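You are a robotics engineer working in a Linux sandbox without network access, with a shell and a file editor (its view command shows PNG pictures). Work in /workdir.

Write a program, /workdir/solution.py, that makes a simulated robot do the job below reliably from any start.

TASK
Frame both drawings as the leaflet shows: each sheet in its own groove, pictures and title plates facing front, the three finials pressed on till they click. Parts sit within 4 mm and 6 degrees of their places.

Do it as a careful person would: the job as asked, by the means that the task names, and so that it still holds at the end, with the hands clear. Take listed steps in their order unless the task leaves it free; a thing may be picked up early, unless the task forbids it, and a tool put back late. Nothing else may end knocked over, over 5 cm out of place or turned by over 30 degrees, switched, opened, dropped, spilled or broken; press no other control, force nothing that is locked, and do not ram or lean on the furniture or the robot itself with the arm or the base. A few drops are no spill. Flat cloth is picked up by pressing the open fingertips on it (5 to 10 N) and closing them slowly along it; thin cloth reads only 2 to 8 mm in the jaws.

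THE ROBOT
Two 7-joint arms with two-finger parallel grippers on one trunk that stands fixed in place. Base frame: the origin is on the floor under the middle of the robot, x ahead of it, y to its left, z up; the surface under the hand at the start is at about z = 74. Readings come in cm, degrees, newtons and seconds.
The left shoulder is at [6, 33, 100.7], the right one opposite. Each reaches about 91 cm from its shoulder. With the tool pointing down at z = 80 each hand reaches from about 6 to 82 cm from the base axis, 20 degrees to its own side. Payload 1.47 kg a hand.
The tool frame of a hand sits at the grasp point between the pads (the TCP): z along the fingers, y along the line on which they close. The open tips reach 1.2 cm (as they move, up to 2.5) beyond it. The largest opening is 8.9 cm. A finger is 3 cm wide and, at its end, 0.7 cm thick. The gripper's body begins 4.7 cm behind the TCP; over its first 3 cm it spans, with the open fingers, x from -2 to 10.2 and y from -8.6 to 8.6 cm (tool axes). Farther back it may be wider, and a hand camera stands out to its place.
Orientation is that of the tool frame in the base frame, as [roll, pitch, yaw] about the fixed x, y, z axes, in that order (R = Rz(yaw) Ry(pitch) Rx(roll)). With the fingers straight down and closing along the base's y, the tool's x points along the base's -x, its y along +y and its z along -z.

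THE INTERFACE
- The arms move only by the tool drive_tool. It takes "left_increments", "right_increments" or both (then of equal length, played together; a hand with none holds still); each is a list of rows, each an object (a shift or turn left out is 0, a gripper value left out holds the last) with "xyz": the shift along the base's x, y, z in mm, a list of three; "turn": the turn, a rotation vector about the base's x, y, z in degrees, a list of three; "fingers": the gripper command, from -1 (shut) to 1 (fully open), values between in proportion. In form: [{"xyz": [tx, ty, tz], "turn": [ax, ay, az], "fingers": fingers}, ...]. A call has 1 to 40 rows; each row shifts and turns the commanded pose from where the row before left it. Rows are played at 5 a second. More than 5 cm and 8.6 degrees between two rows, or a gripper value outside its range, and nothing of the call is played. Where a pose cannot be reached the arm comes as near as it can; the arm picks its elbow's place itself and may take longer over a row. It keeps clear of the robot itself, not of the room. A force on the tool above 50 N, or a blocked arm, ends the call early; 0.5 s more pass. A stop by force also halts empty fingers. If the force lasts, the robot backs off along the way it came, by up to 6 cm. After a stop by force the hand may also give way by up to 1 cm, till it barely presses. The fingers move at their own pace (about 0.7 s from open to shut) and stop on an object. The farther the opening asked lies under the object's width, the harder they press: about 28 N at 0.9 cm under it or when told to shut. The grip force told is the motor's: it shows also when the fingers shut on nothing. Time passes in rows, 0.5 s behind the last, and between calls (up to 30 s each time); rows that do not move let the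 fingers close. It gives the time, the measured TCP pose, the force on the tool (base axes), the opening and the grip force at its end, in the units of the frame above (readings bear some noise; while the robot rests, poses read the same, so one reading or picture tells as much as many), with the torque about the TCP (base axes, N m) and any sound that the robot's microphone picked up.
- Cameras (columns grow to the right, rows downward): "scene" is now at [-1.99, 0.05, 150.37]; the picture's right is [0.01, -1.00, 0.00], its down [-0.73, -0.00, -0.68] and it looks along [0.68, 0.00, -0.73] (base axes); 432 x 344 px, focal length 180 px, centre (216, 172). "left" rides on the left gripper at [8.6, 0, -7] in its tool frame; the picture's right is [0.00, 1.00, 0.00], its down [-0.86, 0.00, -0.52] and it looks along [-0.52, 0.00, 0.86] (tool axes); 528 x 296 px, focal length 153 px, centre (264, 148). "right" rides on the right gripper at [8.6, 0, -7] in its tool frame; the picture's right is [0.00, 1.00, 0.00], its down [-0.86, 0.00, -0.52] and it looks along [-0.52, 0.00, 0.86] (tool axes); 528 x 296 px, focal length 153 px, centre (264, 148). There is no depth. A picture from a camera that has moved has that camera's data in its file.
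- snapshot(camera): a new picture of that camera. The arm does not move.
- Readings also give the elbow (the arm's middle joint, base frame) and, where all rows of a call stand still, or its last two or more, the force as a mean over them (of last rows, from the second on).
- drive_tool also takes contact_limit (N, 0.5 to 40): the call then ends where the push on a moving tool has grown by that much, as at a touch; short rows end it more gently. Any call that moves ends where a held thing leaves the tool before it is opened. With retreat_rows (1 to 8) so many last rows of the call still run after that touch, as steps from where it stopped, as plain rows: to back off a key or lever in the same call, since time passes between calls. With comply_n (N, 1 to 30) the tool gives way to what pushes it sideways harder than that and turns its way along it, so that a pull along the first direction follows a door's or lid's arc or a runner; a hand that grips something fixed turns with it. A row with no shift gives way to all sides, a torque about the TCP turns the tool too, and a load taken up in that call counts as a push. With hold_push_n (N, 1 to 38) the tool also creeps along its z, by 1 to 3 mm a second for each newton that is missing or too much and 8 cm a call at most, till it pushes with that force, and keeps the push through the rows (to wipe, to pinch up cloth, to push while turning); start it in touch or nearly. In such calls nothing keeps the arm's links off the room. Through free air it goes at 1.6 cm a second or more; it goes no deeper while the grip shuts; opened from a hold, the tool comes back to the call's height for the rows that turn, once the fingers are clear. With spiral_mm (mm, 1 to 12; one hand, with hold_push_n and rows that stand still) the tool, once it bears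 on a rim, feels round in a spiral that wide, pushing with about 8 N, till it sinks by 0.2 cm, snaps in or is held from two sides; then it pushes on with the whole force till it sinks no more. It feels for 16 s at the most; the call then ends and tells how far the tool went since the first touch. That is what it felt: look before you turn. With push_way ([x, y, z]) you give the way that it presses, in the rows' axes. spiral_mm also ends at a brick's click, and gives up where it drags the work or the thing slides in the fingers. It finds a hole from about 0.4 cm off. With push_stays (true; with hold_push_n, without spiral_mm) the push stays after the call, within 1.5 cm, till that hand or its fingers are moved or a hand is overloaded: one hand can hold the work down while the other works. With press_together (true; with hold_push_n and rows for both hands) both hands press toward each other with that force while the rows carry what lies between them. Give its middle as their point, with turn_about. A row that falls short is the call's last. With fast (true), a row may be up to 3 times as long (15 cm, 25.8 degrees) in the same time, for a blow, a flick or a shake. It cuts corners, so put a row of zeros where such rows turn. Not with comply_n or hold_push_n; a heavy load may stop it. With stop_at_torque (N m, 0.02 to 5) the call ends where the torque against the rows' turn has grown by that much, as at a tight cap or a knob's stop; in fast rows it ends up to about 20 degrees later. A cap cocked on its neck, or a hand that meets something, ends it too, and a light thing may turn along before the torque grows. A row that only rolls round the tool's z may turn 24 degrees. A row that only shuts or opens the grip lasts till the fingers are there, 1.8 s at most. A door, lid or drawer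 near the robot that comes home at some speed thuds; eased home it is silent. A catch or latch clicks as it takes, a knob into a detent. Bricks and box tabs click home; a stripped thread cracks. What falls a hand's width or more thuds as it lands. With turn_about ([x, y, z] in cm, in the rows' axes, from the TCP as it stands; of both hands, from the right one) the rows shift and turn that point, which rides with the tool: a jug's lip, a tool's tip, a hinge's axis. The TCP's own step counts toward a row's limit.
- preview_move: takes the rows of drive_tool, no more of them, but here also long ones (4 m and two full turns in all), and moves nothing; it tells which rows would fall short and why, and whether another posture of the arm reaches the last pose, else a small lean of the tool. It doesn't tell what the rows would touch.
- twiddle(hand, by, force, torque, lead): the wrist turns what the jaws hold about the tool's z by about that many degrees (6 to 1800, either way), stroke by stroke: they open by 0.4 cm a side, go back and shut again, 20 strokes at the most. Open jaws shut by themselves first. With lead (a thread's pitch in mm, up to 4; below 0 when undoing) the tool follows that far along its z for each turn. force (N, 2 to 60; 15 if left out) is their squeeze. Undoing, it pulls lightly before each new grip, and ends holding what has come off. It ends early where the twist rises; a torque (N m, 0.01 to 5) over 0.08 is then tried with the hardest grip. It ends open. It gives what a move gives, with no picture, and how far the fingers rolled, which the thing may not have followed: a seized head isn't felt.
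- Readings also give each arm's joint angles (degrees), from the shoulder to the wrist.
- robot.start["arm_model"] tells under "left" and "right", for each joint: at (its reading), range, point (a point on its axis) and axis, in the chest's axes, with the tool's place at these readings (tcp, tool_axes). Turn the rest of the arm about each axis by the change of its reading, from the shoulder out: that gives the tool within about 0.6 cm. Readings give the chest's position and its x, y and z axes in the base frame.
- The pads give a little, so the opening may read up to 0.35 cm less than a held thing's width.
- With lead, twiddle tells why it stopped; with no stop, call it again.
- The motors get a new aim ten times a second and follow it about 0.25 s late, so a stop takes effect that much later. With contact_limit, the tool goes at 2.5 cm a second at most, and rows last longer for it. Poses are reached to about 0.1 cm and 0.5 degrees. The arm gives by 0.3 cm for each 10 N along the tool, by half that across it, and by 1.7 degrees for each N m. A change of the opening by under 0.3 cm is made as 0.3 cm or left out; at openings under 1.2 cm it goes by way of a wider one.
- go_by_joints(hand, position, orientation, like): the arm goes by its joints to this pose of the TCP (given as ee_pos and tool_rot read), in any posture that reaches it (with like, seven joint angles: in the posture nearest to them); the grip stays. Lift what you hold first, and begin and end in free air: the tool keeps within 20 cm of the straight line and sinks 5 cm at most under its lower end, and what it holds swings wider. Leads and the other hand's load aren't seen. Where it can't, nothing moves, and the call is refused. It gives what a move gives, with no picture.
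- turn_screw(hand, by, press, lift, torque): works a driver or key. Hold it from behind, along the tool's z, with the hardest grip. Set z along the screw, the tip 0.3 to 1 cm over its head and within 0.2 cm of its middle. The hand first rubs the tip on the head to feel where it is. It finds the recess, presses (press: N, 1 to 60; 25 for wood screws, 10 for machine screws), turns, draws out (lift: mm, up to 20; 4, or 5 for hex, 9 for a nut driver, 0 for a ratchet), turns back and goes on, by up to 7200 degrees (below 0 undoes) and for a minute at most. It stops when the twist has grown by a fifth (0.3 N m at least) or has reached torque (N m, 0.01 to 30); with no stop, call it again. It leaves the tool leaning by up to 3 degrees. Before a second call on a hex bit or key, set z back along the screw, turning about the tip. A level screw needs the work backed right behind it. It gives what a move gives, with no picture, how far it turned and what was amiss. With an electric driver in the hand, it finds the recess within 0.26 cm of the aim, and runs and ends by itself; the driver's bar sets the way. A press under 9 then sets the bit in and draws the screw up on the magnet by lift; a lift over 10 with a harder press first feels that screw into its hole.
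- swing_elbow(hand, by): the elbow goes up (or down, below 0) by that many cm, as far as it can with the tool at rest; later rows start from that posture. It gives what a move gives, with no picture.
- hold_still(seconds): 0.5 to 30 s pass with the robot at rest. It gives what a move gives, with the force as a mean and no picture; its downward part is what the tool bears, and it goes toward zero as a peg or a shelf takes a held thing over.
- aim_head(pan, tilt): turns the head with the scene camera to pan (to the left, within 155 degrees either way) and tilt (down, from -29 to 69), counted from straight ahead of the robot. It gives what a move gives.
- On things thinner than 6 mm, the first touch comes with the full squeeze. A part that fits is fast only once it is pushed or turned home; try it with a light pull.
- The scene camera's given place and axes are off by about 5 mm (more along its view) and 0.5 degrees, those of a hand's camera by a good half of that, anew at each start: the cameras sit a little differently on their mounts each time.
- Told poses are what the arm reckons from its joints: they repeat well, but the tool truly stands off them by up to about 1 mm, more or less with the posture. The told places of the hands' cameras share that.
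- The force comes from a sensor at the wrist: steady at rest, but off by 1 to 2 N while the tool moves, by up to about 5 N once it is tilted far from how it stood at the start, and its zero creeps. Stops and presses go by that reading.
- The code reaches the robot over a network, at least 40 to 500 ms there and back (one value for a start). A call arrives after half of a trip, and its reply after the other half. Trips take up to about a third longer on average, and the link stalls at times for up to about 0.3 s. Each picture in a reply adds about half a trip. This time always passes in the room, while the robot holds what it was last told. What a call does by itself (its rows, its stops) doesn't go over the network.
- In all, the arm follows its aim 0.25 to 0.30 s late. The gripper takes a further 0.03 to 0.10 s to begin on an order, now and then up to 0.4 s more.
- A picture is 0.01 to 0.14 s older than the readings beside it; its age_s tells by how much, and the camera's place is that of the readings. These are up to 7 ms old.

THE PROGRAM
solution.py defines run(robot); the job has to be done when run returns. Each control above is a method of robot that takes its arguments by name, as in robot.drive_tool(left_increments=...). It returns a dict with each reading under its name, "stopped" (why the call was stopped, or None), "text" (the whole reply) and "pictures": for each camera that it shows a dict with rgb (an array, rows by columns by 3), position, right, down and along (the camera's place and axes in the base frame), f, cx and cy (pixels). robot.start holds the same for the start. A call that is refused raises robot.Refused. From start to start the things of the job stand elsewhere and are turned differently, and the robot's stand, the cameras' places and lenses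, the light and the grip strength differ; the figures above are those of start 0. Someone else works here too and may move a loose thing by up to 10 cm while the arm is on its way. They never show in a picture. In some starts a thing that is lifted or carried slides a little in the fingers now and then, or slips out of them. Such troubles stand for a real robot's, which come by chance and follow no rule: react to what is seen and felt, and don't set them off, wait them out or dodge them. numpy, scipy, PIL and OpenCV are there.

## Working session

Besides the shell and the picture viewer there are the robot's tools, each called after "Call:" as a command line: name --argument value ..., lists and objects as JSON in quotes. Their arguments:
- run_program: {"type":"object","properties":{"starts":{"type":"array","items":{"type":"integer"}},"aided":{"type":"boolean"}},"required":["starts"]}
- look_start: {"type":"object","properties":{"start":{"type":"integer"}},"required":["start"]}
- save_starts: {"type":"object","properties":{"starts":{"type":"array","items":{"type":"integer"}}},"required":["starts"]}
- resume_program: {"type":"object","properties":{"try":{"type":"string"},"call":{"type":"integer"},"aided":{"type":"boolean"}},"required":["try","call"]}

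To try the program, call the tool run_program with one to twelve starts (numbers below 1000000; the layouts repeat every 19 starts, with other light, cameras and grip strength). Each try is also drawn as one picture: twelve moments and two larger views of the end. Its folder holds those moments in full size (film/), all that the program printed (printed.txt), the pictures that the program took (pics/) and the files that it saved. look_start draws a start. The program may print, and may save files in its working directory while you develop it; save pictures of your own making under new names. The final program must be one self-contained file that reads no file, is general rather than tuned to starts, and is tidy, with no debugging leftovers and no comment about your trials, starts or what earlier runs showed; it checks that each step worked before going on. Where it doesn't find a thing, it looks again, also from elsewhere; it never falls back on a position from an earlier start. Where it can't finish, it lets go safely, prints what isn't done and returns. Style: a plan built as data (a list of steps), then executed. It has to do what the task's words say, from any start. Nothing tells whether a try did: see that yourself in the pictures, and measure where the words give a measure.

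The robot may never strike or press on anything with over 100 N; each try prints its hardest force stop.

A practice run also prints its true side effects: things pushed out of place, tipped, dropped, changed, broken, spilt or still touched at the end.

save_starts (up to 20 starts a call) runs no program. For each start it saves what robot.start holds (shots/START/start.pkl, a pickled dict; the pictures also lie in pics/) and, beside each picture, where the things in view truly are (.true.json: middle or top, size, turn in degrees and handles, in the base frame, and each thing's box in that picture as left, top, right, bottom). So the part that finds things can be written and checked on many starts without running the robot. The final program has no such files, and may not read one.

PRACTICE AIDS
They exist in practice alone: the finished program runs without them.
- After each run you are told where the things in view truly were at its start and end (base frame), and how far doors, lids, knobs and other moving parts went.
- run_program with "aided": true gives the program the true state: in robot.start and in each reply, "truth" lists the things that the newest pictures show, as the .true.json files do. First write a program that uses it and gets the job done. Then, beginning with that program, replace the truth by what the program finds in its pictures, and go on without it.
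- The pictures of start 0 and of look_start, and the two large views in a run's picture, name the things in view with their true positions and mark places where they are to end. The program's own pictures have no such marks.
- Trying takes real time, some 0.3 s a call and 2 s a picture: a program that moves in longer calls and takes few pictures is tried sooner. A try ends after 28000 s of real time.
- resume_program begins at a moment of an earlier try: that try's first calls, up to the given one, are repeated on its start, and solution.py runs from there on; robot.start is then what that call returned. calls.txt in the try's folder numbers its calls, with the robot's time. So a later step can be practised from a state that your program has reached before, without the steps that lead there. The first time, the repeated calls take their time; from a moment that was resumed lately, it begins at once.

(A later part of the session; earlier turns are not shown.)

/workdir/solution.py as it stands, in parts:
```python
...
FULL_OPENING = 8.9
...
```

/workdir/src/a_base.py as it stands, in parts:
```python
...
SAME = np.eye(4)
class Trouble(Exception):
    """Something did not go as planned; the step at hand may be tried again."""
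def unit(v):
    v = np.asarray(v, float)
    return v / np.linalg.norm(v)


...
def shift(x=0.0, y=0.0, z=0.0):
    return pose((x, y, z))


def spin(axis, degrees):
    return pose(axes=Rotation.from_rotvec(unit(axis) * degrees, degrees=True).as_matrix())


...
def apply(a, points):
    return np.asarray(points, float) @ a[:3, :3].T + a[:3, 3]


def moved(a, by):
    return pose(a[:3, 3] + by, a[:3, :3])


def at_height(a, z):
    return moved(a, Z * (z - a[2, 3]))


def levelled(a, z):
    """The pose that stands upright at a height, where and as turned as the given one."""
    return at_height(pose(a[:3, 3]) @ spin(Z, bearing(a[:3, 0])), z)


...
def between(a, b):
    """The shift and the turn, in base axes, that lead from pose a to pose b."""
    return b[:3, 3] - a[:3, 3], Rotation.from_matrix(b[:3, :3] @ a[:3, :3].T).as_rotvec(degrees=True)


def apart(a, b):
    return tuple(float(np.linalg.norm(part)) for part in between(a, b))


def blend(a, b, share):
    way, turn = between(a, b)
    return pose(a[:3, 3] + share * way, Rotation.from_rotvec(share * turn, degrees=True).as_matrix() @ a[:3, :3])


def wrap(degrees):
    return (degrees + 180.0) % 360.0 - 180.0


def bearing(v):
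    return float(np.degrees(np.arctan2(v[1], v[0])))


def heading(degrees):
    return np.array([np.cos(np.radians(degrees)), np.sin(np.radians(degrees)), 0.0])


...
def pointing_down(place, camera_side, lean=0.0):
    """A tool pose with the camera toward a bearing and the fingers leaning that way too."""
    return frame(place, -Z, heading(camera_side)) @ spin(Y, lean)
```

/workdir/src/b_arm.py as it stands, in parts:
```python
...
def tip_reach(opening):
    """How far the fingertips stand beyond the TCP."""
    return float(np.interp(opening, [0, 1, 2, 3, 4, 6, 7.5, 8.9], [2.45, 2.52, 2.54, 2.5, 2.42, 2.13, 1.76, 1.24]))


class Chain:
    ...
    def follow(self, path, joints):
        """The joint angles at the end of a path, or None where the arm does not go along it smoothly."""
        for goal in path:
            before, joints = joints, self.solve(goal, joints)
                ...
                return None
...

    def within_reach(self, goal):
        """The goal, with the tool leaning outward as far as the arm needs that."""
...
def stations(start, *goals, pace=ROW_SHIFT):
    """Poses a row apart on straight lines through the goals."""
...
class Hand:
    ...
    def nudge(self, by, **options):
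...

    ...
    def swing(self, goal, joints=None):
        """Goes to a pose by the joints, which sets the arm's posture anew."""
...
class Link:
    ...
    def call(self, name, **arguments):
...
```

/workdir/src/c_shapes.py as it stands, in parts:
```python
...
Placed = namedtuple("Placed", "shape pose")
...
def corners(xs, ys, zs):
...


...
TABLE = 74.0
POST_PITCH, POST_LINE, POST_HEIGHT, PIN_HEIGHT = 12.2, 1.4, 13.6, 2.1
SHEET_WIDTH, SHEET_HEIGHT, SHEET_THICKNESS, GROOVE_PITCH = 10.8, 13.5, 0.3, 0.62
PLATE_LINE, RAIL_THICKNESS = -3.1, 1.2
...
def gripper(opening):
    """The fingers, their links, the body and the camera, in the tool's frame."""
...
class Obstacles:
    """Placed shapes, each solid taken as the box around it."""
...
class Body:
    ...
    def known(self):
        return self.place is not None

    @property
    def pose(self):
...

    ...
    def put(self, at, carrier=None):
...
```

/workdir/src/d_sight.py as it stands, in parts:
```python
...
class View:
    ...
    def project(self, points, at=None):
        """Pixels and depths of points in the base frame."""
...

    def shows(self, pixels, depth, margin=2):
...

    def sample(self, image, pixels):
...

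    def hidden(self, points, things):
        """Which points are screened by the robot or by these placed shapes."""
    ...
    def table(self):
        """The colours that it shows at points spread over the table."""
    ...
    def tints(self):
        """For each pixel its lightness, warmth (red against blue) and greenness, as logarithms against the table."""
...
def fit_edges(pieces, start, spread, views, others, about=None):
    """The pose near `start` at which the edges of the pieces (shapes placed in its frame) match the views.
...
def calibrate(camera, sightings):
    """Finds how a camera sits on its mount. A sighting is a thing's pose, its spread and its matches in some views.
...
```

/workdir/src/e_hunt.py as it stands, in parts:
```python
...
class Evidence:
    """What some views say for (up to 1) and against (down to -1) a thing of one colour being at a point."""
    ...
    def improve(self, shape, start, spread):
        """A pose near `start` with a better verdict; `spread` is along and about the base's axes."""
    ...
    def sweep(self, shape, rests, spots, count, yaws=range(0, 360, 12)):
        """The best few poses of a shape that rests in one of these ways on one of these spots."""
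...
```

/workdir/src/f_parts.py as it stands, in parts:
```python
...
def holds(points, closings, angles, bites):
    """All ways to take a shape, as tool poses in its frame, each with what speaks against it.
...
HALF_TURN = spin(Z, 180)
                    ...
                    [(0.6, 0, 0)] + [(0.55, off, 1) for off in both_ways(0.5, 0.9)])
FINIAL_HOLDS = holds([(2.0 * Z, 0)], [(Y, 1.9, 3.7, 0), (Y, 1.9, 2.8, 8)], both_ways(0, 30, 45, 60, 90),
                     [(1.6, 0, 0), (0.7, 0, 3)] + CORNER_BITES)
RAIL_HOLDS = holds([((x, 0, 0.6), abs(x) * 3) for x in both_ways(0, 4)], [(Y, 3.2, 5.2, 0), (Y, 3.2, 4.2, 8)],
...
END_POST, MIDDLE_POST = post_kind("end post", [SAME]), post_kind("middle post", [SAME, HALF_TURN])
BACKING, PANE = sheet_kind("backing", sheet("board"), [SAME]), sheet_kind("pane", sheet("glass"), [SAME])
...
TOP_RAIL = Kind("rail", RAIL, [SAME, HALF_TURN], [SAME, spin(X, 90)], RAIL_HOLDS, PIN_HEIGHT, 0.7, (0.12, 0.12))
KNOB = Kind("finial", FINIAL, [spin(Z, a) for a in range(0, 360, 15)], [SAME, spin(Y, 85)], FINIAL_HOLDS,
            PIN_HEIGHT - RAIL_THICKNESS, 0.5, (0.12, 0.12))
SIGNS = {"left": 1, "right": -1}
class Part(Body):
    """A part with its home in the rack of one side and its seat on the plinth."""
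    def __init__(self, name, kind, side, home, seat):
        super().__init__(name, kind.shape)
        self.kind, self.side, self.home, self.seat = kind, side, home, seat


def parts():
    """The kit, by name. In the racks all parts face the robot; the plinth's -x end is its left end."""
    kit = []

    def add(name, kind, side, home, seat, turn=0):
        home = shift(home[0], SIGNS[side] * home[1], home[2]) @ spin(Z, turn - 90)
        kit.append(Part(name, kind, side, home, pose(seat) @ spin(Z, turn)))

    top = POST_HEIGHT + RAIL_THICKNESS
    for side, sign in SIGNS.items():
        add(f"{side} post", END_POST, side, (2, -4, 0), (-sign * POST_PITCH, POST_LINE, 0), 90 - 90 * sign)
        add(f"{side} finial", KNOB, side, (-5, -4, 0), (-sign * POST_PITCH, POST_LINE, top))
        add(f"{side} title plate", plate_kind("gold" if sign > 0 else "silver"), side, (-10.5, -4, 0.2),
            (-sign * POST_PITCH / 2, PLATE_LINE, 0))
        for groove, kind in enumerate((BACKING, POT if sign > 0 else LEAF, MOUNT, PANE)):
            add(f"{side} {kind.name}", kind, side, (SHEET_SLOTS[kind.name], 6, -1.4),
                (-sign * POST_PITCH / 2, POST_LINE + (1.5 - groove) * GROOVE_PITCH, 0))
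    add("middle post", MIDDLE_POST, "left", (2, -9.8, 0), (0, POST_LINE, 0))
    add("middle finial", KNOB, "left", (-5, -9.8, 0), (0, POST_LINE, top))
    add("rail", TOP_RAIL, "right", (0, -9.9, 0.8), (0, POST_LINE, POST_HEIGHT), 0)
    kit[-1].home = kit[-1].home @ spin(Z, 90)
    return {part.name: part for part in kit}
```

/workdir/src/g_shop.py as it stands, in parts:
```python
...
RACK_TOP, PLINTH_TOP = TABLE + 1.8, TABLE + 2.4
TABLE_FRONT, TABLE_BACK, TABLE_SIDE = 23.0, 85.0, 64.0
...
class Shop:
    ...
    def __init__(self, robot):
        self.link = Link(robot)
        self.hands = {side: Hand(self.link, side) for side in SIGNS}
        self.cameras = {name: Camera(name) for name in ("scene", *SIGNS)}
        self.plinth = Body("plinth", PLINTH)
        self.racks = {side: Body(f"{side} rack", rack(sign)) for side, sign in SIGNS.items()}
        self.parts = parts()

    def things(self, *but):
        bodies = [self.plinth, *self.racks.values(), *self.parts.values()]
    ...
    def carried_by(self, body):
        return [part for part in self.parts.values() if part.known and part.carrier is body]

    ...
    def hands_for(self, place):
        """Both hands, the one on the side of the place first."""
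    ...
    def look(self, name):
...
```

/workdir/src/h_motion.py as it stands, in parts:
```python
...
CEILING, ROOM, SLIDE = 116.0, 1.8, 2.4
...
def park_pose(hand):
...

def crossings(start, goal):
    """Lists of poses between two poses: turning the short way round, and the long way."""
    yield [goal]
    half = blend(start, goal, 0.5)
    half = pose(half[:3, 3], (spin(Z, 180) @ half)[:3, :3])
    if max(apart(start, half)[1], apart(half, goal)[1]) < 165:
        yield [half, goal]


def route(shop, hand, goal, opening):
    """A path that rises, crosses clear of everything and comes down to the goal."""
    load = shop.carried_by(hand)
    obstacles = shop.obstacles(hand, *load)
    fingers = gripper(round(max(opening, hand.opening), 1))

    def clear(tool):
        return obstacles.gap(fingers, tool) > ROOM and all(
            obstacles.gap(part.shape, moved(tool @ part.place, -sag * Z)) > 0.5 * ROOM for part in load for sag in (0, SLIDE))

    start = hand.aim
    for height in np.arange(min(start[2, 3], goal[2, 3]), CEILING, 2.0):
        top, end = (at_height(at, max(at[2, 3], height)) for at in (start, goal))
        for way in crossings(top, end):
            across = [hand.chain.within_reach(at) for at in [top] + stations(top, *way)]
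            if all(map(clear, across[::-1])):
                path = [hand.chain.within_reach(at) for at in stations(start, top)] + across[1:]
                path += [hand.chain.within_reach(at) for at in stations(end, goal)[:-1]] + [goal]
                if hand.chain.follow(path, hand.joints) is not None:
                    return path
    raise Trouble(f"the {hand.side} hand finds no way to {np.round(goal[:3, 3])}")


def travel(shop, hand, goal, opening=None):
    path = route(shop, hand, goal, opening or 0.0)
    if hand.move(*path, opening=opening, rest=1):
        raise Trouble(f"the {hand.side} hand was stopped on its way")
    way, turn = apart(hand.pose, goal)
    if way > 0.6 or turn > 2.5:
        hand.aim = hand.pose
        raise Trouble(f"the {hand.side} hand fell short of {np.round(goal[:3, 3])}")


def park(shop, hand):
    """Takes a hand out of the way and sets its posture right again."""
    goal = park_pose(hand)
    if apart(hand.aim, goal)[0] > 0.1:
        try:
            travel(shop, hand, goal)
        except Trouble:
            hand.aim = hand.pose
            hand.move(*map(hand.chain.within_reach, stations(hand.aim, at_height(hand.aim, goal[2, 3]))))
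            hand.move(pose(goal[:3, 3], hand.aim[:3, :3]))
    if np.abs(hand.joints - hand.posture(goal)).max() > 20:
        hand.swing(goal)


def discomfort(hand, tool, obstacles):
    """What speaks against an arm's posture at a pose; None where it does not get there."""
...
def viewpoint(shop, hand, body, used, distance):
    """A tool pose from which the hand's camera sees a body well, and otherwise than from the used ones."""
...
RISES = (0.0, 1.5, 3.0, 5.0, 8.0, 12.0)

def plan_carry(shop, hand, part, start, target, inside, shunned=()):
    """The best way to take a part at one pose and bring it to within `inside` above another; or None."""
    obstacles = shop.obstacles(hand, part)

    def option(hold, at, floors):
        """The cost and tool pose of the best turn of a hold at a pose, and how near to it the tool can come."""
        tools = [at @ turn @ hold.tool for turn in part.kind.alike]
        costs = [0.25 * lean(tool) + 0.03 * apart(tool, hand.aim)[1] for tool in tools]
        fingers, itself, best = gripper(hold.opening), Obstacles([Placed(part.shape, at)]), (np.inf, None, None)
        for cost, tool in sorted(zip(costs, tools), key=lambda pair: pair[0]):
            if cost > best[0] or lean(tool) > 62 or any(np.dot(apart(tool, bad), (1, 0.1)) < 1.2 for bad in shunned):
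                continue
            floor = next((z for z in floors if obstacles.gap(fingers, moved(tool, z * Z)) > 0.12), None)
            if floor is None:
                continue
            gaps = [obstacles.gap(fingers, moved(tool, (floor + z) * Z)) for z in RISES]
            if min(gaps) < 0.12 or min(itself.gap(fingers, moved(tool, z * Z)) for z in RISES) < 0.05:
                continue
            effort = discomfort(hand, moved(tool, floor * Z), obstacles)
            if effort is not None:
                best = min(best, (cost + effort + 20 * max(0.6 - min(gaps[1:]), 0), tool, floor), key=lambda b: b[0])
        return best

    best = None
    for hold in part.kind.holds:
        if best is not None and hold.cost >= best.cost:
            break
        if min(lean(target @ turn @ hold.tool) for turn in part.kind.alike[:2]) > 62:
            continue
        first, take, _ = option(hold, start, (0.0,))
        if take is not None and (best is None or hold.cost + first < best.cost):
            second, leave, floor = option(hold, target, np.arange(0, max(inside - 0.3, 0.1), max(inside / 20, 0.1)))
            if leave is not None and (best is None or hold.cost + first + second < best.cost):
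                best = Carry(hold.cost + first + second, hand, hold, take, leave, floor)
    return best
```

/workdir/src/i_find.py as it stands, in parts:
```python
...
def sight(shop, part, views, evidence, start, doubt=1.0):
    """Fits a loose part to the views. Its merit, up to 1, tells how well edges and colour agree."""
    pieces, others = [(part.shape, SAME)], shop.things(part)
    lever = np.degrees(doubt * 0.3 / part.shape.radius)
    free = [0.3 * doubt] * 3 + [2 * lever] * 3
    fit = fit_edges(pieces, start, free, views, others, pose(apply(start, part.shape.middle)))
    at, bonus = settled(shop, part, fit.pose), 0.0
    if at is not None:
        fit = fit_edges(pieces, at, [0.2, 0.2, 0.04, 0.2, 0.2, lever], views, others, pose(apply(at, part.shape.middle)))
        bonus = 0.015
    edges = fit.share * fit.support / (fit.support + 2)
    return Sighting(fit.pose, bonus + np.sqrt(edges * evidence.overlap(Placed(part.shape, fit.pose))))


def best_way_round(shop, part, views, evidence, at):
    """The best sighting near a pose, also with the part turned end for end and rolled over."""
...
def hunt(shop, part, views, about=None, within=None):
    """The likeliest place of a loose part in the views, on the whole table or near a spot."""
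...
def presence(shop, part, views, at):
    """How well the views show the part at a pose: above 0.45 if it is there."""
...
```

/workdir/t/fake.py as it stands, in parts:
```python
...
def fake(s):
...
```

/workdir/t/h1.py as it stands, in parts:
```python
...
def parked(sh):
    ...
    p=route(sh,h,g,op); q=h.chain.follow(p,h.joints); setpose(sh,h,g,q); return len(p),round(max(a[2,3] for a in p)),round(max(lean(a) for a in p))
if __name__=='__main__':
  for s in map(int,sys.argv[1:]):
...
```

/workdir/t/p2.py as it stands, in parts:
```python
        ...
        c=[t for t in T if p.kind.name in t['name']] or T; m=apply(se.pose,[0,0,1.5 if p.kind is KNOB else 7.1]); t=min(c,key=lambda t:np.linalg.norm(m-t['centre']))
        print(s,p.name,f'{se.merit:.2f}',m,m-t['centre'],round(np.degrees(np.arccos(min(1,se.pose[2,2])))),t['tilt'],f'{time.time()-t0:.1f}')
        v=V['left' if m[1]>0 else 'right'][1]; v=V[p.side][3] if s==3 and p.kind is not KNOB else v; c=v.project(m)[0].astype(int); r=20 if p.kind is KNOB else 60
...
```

```bash
cd /workdir && python - <<'E'
s=open('src/f_parts.py').read()
s=s.replace("FINIAL_HOLDS = holds([(2.0 * Z, 0)]","FINIAL_HOLDS = holds([(2.14 * Z, 0)]").replace("[(1.6, 0, 0), (0.7, 0, 3)]","[(1.7, 0, 0), (0.7, 0, 3)]")
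s=s.replace("PIN_HEIGHT - RAIL_THICKNESS, 0.5,","PIN_HEIGHT - RAIL_THICKNESS, 0.55,")
s=s.replace('''    add("rail", TOP_RAIL, "right", (0, -9.9, 0.8), (0, POST_LINE, POST_HEIGHT), 0)
    kit[-1].home = kit[-1].home @ spin(Z, 90)
''','''    kit.append(Part("rail", TOP_RAIL, "right", shift(0, 9.9, 0.8), shift(0, POST_LINE, POST_HEIGHT)))
''')
s=s.replace('''        self.kind, self.side, self.home, self.seat = kind, side, home, seat
''','''        self.kind, self.side, self.home, self.seat = kind, side, home, seat
        self.last_seen, self.shunned = None, []

    def lose(self):
        self.last_seen, self.place, self.carrier = self.pose, None, None
''')
open('src/f_parts.py','w').write(s)

s=open('src/h_motion.py').read()
a=s.index("def crossings"); b=s.index("def park(")
s=s[:a]+'''def crossings(start, goal):
    """Lists of poses that lead to the goal: turning the short way, and with a whole turn more either way."""
    yield [goal]
    for whole in sorted((-360, 360), key=lambda turn: turn * between(start, goal)[1][2]):
        shares = np.linspace(0, 1, 7)[1:]
        yield [pose(at[:3, 3], (spin(Z, whole * share) @ at)[:3, :3]) for share in shares for at in [blend(start, goal, share)]]


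def routes(shop, hand, goal, opening):
    """Paths that rise, cross clear of everything and come down to the goal, each with the joints at its end."""
    load = shop.carried_by(hand)
    obstacles = shop.obstacles(hand, *load)
    fingers = gripper(round(max(opening, hand.opening), 1))

    def clear(tool):
        return obstacles.gap(fingers, tool) > ROOM and all(
            obstacles.gap(part.shape, moved(tool @ part.place, -sag * Z)) > 0.5 * ROOM for part in load for sag in (0, SLIDE))

    start, reach = hand.aim, hand.chain.within_reach
    for which in range(3):
        for height in np.arange(min(start[2, 3], goal[2, 3]), CEILING, 2.0):
            top, end = (at_height(at, max(at[2, 3], height)) for at in (start, goal))
            across = [reach(at) for at in [top] + stations(top, *list(crossings(top, end))[which])]
            if all(map(clear, across[::-1])):
                path = [reach(at) for at in stations(start, top)] + across[1:]
                path += [reach(at) for at in stations(end, goal)[:-1]] + [goal]
                joints = hand.chain.follow(path, hand.joints)
                if joints is not None:
                    yield path, joints
                    break


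def travel(shop, hand, goal, opening=None, onward=None):
    """Goes to a pose in free air, if it can in a posture from which the way leads on to another."""
    path = None
    for option, joints in routes(shop, hand, goal, opening or 0.0):
        leads_on = onward is None or hand.chain.follow(map(hand.chain.within_reach, stations(goal, onward)), joints) is not None
        path = option if leads_on or path is None else path
        if leads_on:
            break
    if path is None:
        raise Trouble(f"the {hand.side} hand finds no way to {np.round(goal[:3, 3])}")
    if hand.move(*path, opening=opening, rest=1):
        raise Trouble(f"the {hand.side} hand was stopped on its way")
    way, turn = apart(hand.pose, goal)
    if way > 0.6 or turn > 2.5:
        hand.aim = hand.pose
        raise Trouble(f"the {hand.side} hand fell short of {np.round(goal[:3, 3])}")


def above(shop, hand, tool, opening):
    """The lowest pose over a tool pose at which the gripper has room all round."""
    obstacles = shop.obstacles(hand, *shop.carried_by(hand))
    rise = next((z for z in np.arange(3.0, 20.0) if obstacles.gap(gripper(opening), moved(tool, z * Z)) > ROOM + 0.2), 20.0)
    return hand.chain.within_reach(moved(tool, rise * Z))


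'''+s[b:]
s=s.replace('''        fingers, itself, best = gripper(hold.opening), Obstacles([Placed(part.shape, at)]), (np.inf, None, None)
''','''        fingers, itself, best = gripper(hold.opening), Obstacles([Placed(part.shape, at)]), (np.inf, None, None)

        def gap(tool):
            return min(obstacles.gap(fingers, tool), obstacles.gap(gripper(hold.width), tool))

''')
s=s.replace("if obstacles.gap(fingers, moved(tool, z * Z)) > 0.12), None)","if gap(moved(tool, z * Z)) > 0.12), None)")
s=s.replace("gaps = [obstacles.gap(fingers, moved(tool, (floor + z) * Z)) for z in RISES]","gaps = [gap(moved(tool, (floor + z) * Z)) for z in RISES]")
s=s.replace("def plan_carry(shop, hand, part, start, target, inside, shunned=()):","def plan_carry(shop, hand, part, start, target, inside):").replace("for bad in shunned)","for bad in part.shunned)")
s=s.replace("np.arange(0, max(inside - 0.3, 0.1), max(inside / 20, 0.1))","np.linspace(0, max(0.6 * inside, 0.01), 12)")
open('src/h_motion.py','w').write(s)

s=open('src/i_find.py').read()
s=s.replace('''    edges = fit.share * fit.support / (fit.support + 2)
''','''    edges = fit.share * fit.support / (fit.support + 2) * (apply(fit.pose, part.shape.middle)[0] < TABLE_BACK - 2)
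''')
s+='''

def pieces_of(shop, body):
    return [(body.shape, SAME)] + [(part.shape, part.place) for part in shop.carried_by(body) if part.kind is not PANE]


def refit(shop, body, views, start, spread, about=None):
    """Fits a rack or the plinth, with all that stands in it."""
    return fit_edges(pieces_of(shop, body), start, spread, views, shop.things(body, *shop.carried_by(body)), about)


def find_stand(shop, body, views, spots, yaws):
    """Looks for a rack or the plinth on these spots of the table; tells whether it is there."""
    evidence = Evidence(views, body.shape.colours[0], shop.things(body, *shop.carried_by(body)))
    found = levelled(evidence.sweep(body.shape, [SAME], spots, 1, yaws)[0], RACK_TOP if body is not shop.plinth else PLINTH_TOP)
    if body is shop.plinth:
        found = evidence.improve(body.shape, found, np.array([1, 1, 0, 0, 0, 4]))
        starts = [found, found @ HALF_TURN]
    else:
        starts = [found @ shift(x, y) for x in (-2, 0, 2) for y in (-2, 0, 2)]
    fit = max((refit(shop, body, views, start, [1, 1, 0.1, 0.1, 0.1, 3]) for start in starts), key=lambda fit: fit.support)
    if fit.share > 0.55:
        body.put(levelled(fit.pose, found[2, 3]))
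    return fit.share > 0.55


def find_stands(shop, bodies):
    """Finds racks and plinth with the scene camera, turning the head where one does not show."""
    missing = list(bodies)
    for aim in (None, (0, 55), (20, 50), (-20, 50)):
        if aim is not None:
            shop.link.call("aim_head", pan=aim[0], tilt=aim[1])
        views, spots = [shop.look("scene")], shop.spots(1.0)
        spots[:, 2] = TABLE
        for body in list(missing):
            sign = next((SIGNS[side] for side, one in shop.racks.items() if one is body), 0)
            if find_stand(shop, body, views, spots[sign * spots[:, 1] >= 10 * abs(sign)], (0,) if sign else range(0, 180, 12)):
                missing.remove(body)
        if not missing:
            return views[0]
    raise Trouble(f"the {missing[0].name} is not to be seen")


def anchor(shop, body, view, spot):
    """Puts a rack or the plinth where a close view has it, most exactly near a spot. Raises if it has been moved."""
    start = levelled(body.pose, PLINTH_TOP if body is shop.plinth else RACK_TOP)
    about = pose(spot, start[:3, :3])
    fit = refit(shop, body, [view], start, [0.2, 0.2, 0.08, 0.15, 0.15, 0.6], about)
    if fit.share < 0.55:
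        wide = refit(shop, body, [view], start, [0.8, 0.8, 0.08, 0.15, 0.15, 3.0], about)
        fit = wide if wide.share > fit.share + 0.08 else fit
    if fit.share < 0.42:
        shop.doubted.add(body)
        raise Trouble(f"the {body.name} is not where it was")
    body.put(fit.pose)
    return fit


def stripes(view, others, at):
    """How strongly the +x face of a post at this pose shows grooves; None where the view does not tell."""
    across = np.arange(-2, 2, 0.1) * GROOVE_PITCH
    points = apply(at, corners([1.1], across, np.arange(1.5, 12.6, 1.0))).reshape(len(across), -1, 3)
    pixels, depth = view.project(points)
    seen = view.shows(pixels, depth).all(axis=0) & ~view.hidden(points[::13].reshape(-1, 3), others).reshape(4, -1).any(axis=0)
    seen &= unit(view.pose[:3, 3] - points[20, 5]) @ at[:3, 0] > 0.3
    seen &= np.linalg.norm(pixels[-1] - pixels[0], axis=1) > 11
    if seen.sum() < 3:
        return None
    lightness = view.sample(view.tints[0], pixels[:, seen])
    lightness -= np.polynomial.polynomial.polyvander(across, 1) @ np.polynomial.polynomial.polyfit(across, lightness, 1)
    return float(np.abs((lightness * np.exp(2j * np.pi * across / GROOVE_PITCH)[:, None]).mean()))


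def grooves_turned(shop, part, views):
    """Whether an end post has its grooves on the other side than thought; None where the views do not tell."""
    faces = [[stripes(view, shop.things(part), part.pose @ turn) for view in views] for turn in (SAME, HALF_TURN)]
    front, back = (max((value for value in face if value is not None), default=None) for face in faces)
    if front is not None and back is not None:
        return back > front
    if front is not None or back is not None:
        return front < 0.025 if back is None else back > 0.025
    return None


def inspect(shop, part):
    """Looks at a loose part from several sides and notes how it lies; tells whether it was there."""
    hand, views, used = shop.hands_for(part.middle)[0], [], []
    for count in range(1, 6):
        tool = viewpoint(shop, hand, part, used, 15 + 0.8 * part.shape.radius)
        if tool is None:
            break
        used.append(tool)
        try:
            travel(shop, hand, tool, FULL_OPENING)
        except Trouble:
            continue
        views.append(shop.look(hand.side))
        if len(views) >= 2:
            evidence = Evidence(views, part.shape.colours[0], shop.things(part))
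            seen = best_way_round(shop, part, views, evidence, part.pose)
            if seen.merit < 0.72:
                seen = max(seen, hunt(shop, part, views, part.middle, 13), key=lambda one: one.merit)
            if seen.merit > 0.5:
                part.put(seen.pose)
                turned_over = grooves_turned(shop, part, views) if part.kind is END_POST else False
                if turned_over:
                    part.put(part.pose @ HALF_TURN)
                if turned_over is not None and seen.merit > 0.8 - 0.05 * count:
                    return True
    return False


def overview(shop, hand, spot, sides=(0, 45, 90)):
    """Views of the table around a spot, from above and from aslant."""
    views = []
    for side in sides:
        tilt = 25 * max(1 - abs(side) / 75, 0)
        back = heading(side * hand.sign) * (2.5 - side / 14) - 9.5 * X
        goal = hand.chain.within_reach(pointing_down(np.r_[spot[:2], 100.0] + back, side * hand.sign, tilt))
        try:
            travel(shop, hand, above(shop, hand, moved(goal, -3 * Z), FULL_OPENING), FULL_OPENING)
            views.append(shop.look(hand.side))
        except Trouble:
            continue
    return views


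def survey(shop):
    """Finds the racks, the plinth and the parts, and learns how the cameras sit on their mounts."""
    for hand in shop.hands.values():
        if apart(hand.aim, park_pose(hand))[0] > 0.1:
            hand.swing(park_pose(hand))
    for part in shop.parts.values():
        part.place, part.carrier = part.home, shop.racks[part.side]
    stands = [*shop.racks.values(), shop.plinth]
    scene, views = find_stands(shop, stands), {}
    for side, hand in shop.hands.items():
        views[side] = [shop.look(side)] + overview(shop, hand, shop.racks[side].pose[:3, 3], (90, 45, 0, -60))
        park(shop, hand)
        if len(views[side]) < 4:
            raise Trouble(f"the {side} rack could not be looked over")
        learn_mount(shop, views[side][1:], [shop.racks[side], shop.plinth])
    learn_mount(shop, [scene], stands, trusted=True)
    gone = [part for part in shop.parts.values() if presence(shop, part, views[part.side][1:], part.pose) < 0.45]
    for part in gone:
        part.lose()
    for part in gone:
        seen = hunt(shop, part, views[part.side], part.last_seen[:3, 3], 14 + 2.5 * part.shape.radius)
        if seen.merit > 0.45:
            part.put(seen.pose)


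def learn_mount(shop, views, bodies, trusted=False):
    """Calibrates the camera of these views on racks and plinth, whose places improve too unless they are trusted."""
    rough = [1.0, 1.0, 0.3, 0.3, 0.3, 1.5]
    for spread in (rough, [0.25, 0.25, 0.2, 0.3, 0.3, 0.5], [0.1, 0.1, 0.1, 0.15, 0.15, 0.15]):
        sightings = []
        for body in bodies:
            others = shop.things(body)
            pieces = pieces_of(shop, body) if spread is rough else [(body.shape, SAME)]
            fits = [fit_edges(pieces, body.pose, spread, [view], others) for view in views]
            matches = [match for fit in fits if fit.share > 0.45 for match in fit.matches]
            sightings.append((body.pose, ARM_DOUBT if trusted else ON_TABLE, matches))
        for body, at in zip(bodies, calibrate(views[0].camera, sightings)):
            if not trusted:
                body.put(at)
'''
open('src/i_find.py','w').write(s)
s=open('src/g_shop.py').read()
s=s.replace('''        self.parts = parts()
''','''        self.parts = parts()
        self.doubted = set()
''')
open('src/g_shop.py','w').write(s)
s=open('src/c_shapes.py').read()
s=s.replace("        return self.place is not None\n","        return self.place is not None and getattr(self.carrier, \"known\", True)\n")
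open('src/c_shapes.py','w').write(s)
s=open('src/g_shop.py').read()
s=s.replace("if part.known and part.carrier is body]","if part.carrier is body]")
open('src/g_shop.py','w').write(s)
E
cat > src/j_plinth.py <<'E'


# ---------------------------------------------------------------------------- bringing the plinth

WORK_DISTANCE, SWAY, HOOK_OPENING = 46.0, 13.5, 5.0
OUTLINE = np.array([(x, y) for x in np.linspace(-14.5, 14.5, 13) for y in (-4.6, 4.6)] + [(-14.5, 0), (14.5, 0)]) @ (1, 1j)
Stroke = namedtuple("Stroke", "socket way")


def work_errors(shop, places, turns):
    """How far the plinth is from its place of work, in units of what may be left. Places are complex numbers."""
    middle = np.mean([body.pose[1, 3] for body in shop.racks.values()])
    return np.array([(places.real - WORK_DISTANCE) / 2.0, (places.imag - middle) / 2.5, wrap(np.degrees(turns) + 90) / 7.0])


def elbow_room(shop, places, turns):
    """How far the plinth keeps from the table's edge and from all that stands on the table."""
    points = places[..., None] + np.exp(1j * turns)[..., None] * OUTLINE
    room = np.minimum(points.real - TABLE_FRONT, TABLE_BACK + 1 - points.real)
    for body in [*shop.racks.values(), *shop.carried_by(None)]:
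        if body.known:
            yaw = np.exp(1j * np.radians(bearing(body.pose[:3, int(abs(body.pose[2, 0]) > 0.7)])))
            outline, local = apply(body.pose, body.shape.corners)[:, :2] @ (1, 1j) / yaw, points / yaw
            room = np.minimum(room, np.max([np.maximum(part(outline).min() - part(local), part(local) - part(outline).max())
                                            for part in (np.real, np.imag)], axis=0))
    return room.min(axis=-1)


def plan_strokes(shop):
    """First strokes of the shortest ways to draw the plinth to its place by a fingertip in a socket, best first.

    A slab that is drawn at a point p off its middle turns at (p x speed) / (SWAY^2 + |p|^2).
    """
    at = shop.plinth.pose
    places, turns = np.array([at[0, 3] + 1j * at[1, 3]]), np.radians([bearing(at[:3, 0])])
    firsts, spent, endings = None, np.zeros(1), []
    sockets, ways = (a.ravel() for a in np.meshgrid((-1, 0, 1), np.exp(1j * np.radians(np.arange(0, 360, 12)))))
    for depth in range(7):
        shape = (len(places), len(ways))
        place, turn = (np.broadcast_to(a[:, None], shape) for a in (places, turns))
        least, valid, found = np.minimum(elbow_room(shop, place, turn) - 0.15, 1.2), np.ones(shape, bool), []
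        for length in range(29):
            arm = np.exp(1j * turn) * (sockets * POST_PITCH + 1j * POST_LINE)
            valid = valid & ((place + arm).real > 31) & ((place + arm).real < 71)
            if length and length % 2 == 0 or length in (1, 3, 5):
                room = elbow_room(shop, place, turn)
                valid = valid & (room > least)
                parent, move = np.nonzero(valid)
                cost = spent[parent] + 1 + 0.015 * length + 0.1 * np.maximum(2.5 - room[valid], 0)
                found.append((place[valid], turn[valid], cost, move + len(ways) * length if depth == 0 else firsts[parent]))
            change = (arm.conj() * ways).imag / (SWAY ** 2 + np.abs(arm) ** 2)
            place, turn = place + ways - 1j * change * arm, turn + change
        places, turns, spent, firsts = (np.concatenate(column) for column in zip(*found))
        errors = np.abs(work_errors(shop, places, turns))
        there = errors.max(axis=0) < 0.8
        endings += zip(spent[there] + 0.4 * errors[:, there].max(axis=0), firsts[there])
        ahead = spent + np.hypot(errors[0], errors[1]) / 11 + errors[2] / 5
        order = np.argsort(ahead)
        cells = np.round([places.real / 2.5, places.imag / 2.5, turns / 0.12]).T[order]
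        keep = order[np.sort(np.unique(cells, axis=0, return_index=True)[1])[:150]]
        if len({first for _, first in endings}) > 8 or not len(keep):
            break
        places, turns, spent, firsts = places[keep], turns[keep], spent[keep], firsts[keep]
    codes = dict.fromkeys(first for _, first in sorted(endings))
    return [Stroke(sockets[code % len(ways)], code // len(ways) * heading(np.angle(ways[code % len(ways)], deg=True))) for code in codes]


def socket_place(shop, index):
    return apply(shop.plinth.pose, (index * POST_PITCH, POST_LINE, 0))


def hook(shop, stroke):
    """A hand, and its pose with the corner of one fingertip at a socket, in which it can draw the stroke; or None."""
    start, best = socket_place(shop, stroke.socket), (np.inf, None)
    for hand in shop.hands.values():
        obstacles = shop.obstacles(hand, shop.plinth)
        for side, roll in itertools.product(range(-120, 121, 20), (15, -15)):
            tool = spin(Z, side) @ spin(X, roll) @ pointing_down((0, 0, 0), 0, 45)
            tips = apply(tool, [(-1.5, i * (HOOK_OPENING + 0.7) / 2, tip_reach(HOOK_OPENING)) for i in (-1, 1)])
            tool = moved(tool, start - tips[tips[:, 2].argmin()])
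            cost = 4 * abs(heading(side) @ unit(stroke.way)) + 0.02 * apart(tool, hand.aim)[1] + 0.1 * apart(tool, hand.aim)[0]
            along = [moved(tool, share * stroke.way + z * Z) for share in np.linspace(0, 1, 5) for z in (-0.6, 3, 6)]
            if cost < best[0] and min(obstacles.gap(gripper(HOOK_OPENING), at) for at in along) > 0.7:
                efforts = [discomfort(hand, at, obstacles) for at in (along[2], along[-3])]
                if None not in efforts and cost + sum(efforts) < best[0]:
                    best = (cost + sum(efforts), (hand, tool))
    return best[1]


def draw(shop, stroke, hand, tool):
    """Hooks a fingertip into a socket and draws the plinth along."""
    offset = moved(tool, -socket_place(shop, stroke.socket))
    for other in shop.hands.values():
        if other is not hand:
            park(shop, other)
    travel(shop, hand, above(shop, hand, tool, HOOK_OPENING), HOOK_OPENING, moved(tool, stroke.way))
    anchor(shop, shop.plinth, shop.look(hand.side), socket_place(shop, stroke.socket))
    tool = moved(offset, socket_place(shop, stroke.socket))
    hand.move(moved(tool, 0.6 * Z))
    hand.move(moved(tool, -1.1 * Z), pace=0.2, contact_limit=3)
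    hooked = hand.pose[2, 3] < tool[2, 3] - 0.35
    if hooked:
        hand.nudge(0.05 * Z, rest=1)
        hand.nudge(stroke.way, pace=1.0, contact_limit=25)
        hand.nudge(-0.25 * unit(stroke.way))
    hand.nudge(7 * Z)
    view = shop.look(hand.side)
    spots = shop.spots(1.0, shop.plinth.middle + stroke.way / 2, 6 + np.linalg.norm(stroke.way))
    before = shop.plinth.pose
    spots[:, 2] = TABLE
    if not find_stand(shop, shop.plinth, [view], spots, range(0, 180, 12)):
        shop.doubted.add(shop.plinth)
        raise Trouble("the plinth is not where it was drawn to")
    if apart(before, shop.plinth.pose)[1] > 100:
        shop.plinth.put(shop.plinth.pose @ HALF_TURN)


def bring_plinth(shop):
    """Draws the plinth to where both hands work well, with its front to the robot."""
    for _ in range(14):
        at = shop.plinth.pose
        if np.abs(work_errors(shop, at[0, 3] + 1j * at[1, 3], np.radians(bearing(at[:3, 0])))).max() < 1.2:
            for hand in shop.hands.values():
                park(shop, hand)
            return
        for stroke in plan_strokes(shop)[:25]:
            way_in = hook(shop, stroke)
            if way_in is not None:
                draw(shop, stroke, *way_in)
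                break
        else:
            raise Trouble("there is no way to draw the plinth")
    raise Trouble("the plinth does not come to its place")
E
cat > t/j1.py <<'E'
exec(open('t/h1.py').read().split("if __name__")[0])
for s in map(int,sys.argv[1:]):
    sh,V=fake(s); parked(sh)
    for p in sh.parts.values(): p.put(sh.racks[p.side].pose@p.home,sh.racks[p.side])
    o=[]; t0=time.time()
    for i in range(8):
        at=sh.plinth.pose; pl=at[0,3]+1j*at[1,3]; tn=np.radians(bearing(at[:3,0])); e=work_errors(sh,pl,tn)
        if np.abs(e).max()<1.2: break
        S=plan_strokes(sh)
        for j,st in enumerate(S[:25]):
            w=hook(sh,st)
            if w: break
        else: o.append(f'FAIL {len(S)}'); break
        L=np.linalg.norm(st.way); u=(st.way[0]+1j*st.way[1])/L
        for k in range(round(L)):
            arm=np.exp(1j*tn)*(st.socket*12.2+1.4j); ch=(arm.conjugate()*u).imag/(13.5**2+abs(arm)**2); pl+=u-1j*ch*arm; tn+=ch
        sh.plinth.put(shift(pl.real,pl.imag,76.4)@spin(Z,np.degrees(tn))); o.append(f'{j}:{w[0].side[0]}{bearing(w[1][:3,0]):.0f} k{st.socket} {L:.0f}@{bearing(st.way):.0f}')
    print(s,o,e.round(1),f'{time.time()-t0:.1f}')
E
./py t/j1.py $(seq 0 18)
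```

```text
0 ['0:l75 k0 12@180', '0:l65 k-1 10@168'] [ 0.2  0.4 -0.5] 1.1
1 ['0:r-95 k1 12@-168', '0:r-65 k0 12@180'] [-0.1 -0.1  0. ] 1.3
2 ['0:l25 k-1 28@144', '0:r-85 k1 16@-24'] [ 0.3 -0.7 -0.5] 1.4
3 ['0:r-5 k1 20@-108', '0:l25 k-1 26@144', '0:r-65 k1 8@12'] [-0.  -0.2 -0.2] 2.4
4 ['0:l45 k0 16@180'] [0.5 0.  0. ] 0.4
5 ['0:l5 k1 16@-84', '0:r-75 k-1 28@144', '0:r-85 k1 6@-12'] [ 0.2  0.2 -0.3] 2.5
6 ['0:r-25 k1 8@-132', '0:l25 k-1 26@144'] [ 0.4  0.7 -0.5] 1.8
7 ['0:r-45 k1 24@-156', '0:l85 k-1 10@12'] [0.2 0.  0. ] 2.1
8 ['0:r-25 k-1 26@108', '0:r-45 k1 24@-144'] [ 0.2 -0.2  0.2] 2.4
9 ['0:r-25 k1 10@-120', '0:l25 k-1 26@144', '0:r-85 k1 12@-24'] [ 0.  -0.2  0. ] 2.9
10 ['0:l65 k1 16@-168', '0:r-25 k1 24@-120', '0:l25 k-1 28@120', '0:r-85 k1 16@-12'] [ 0.2  0.3 -0. ] 4.2
11 ['0:r-45 k1 8@-144', '0:l25 k-1 28@144'] [-0.3  0.7 -0.8] 1.9
12 ['0:l65 k-1 12@168', '0:r-25 k1 28@-120', '0:l85 k-1 16@12'] [ 0.4 -0.   0.1] 2.9
13 ['0:l75 k1 28@-144', '0:l85 k-1 14@12'] [0.2 0.3 0.6] 2.0
14 ['0:r-5 k-1 12@96', '0:r-25 k1 28@-144', '0:l85 k-1 10@12'] [0.3 0.1 0. ] 3.0
15 ['0:r-5 k-1 10@84', '0:r-25 k1 22@-156', '0:l85 k-1 5@12'] [0.  0.2 0.1] 2.3
16 ['0:l25 k-1 24@156'] [-0.8  1.1 -1. ] 1.1
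17 ['0:r-85 k-1 26@144', '0:r-25 k1 28@-120', '0:r-45 k-1 16@24'] [0.2 0.1 0.6] 3.5
18 ['0:l85 k-1 5@-168', '0:r-45 k1 20@-168'] [-0.  -0.  -0.2] 1.2
```

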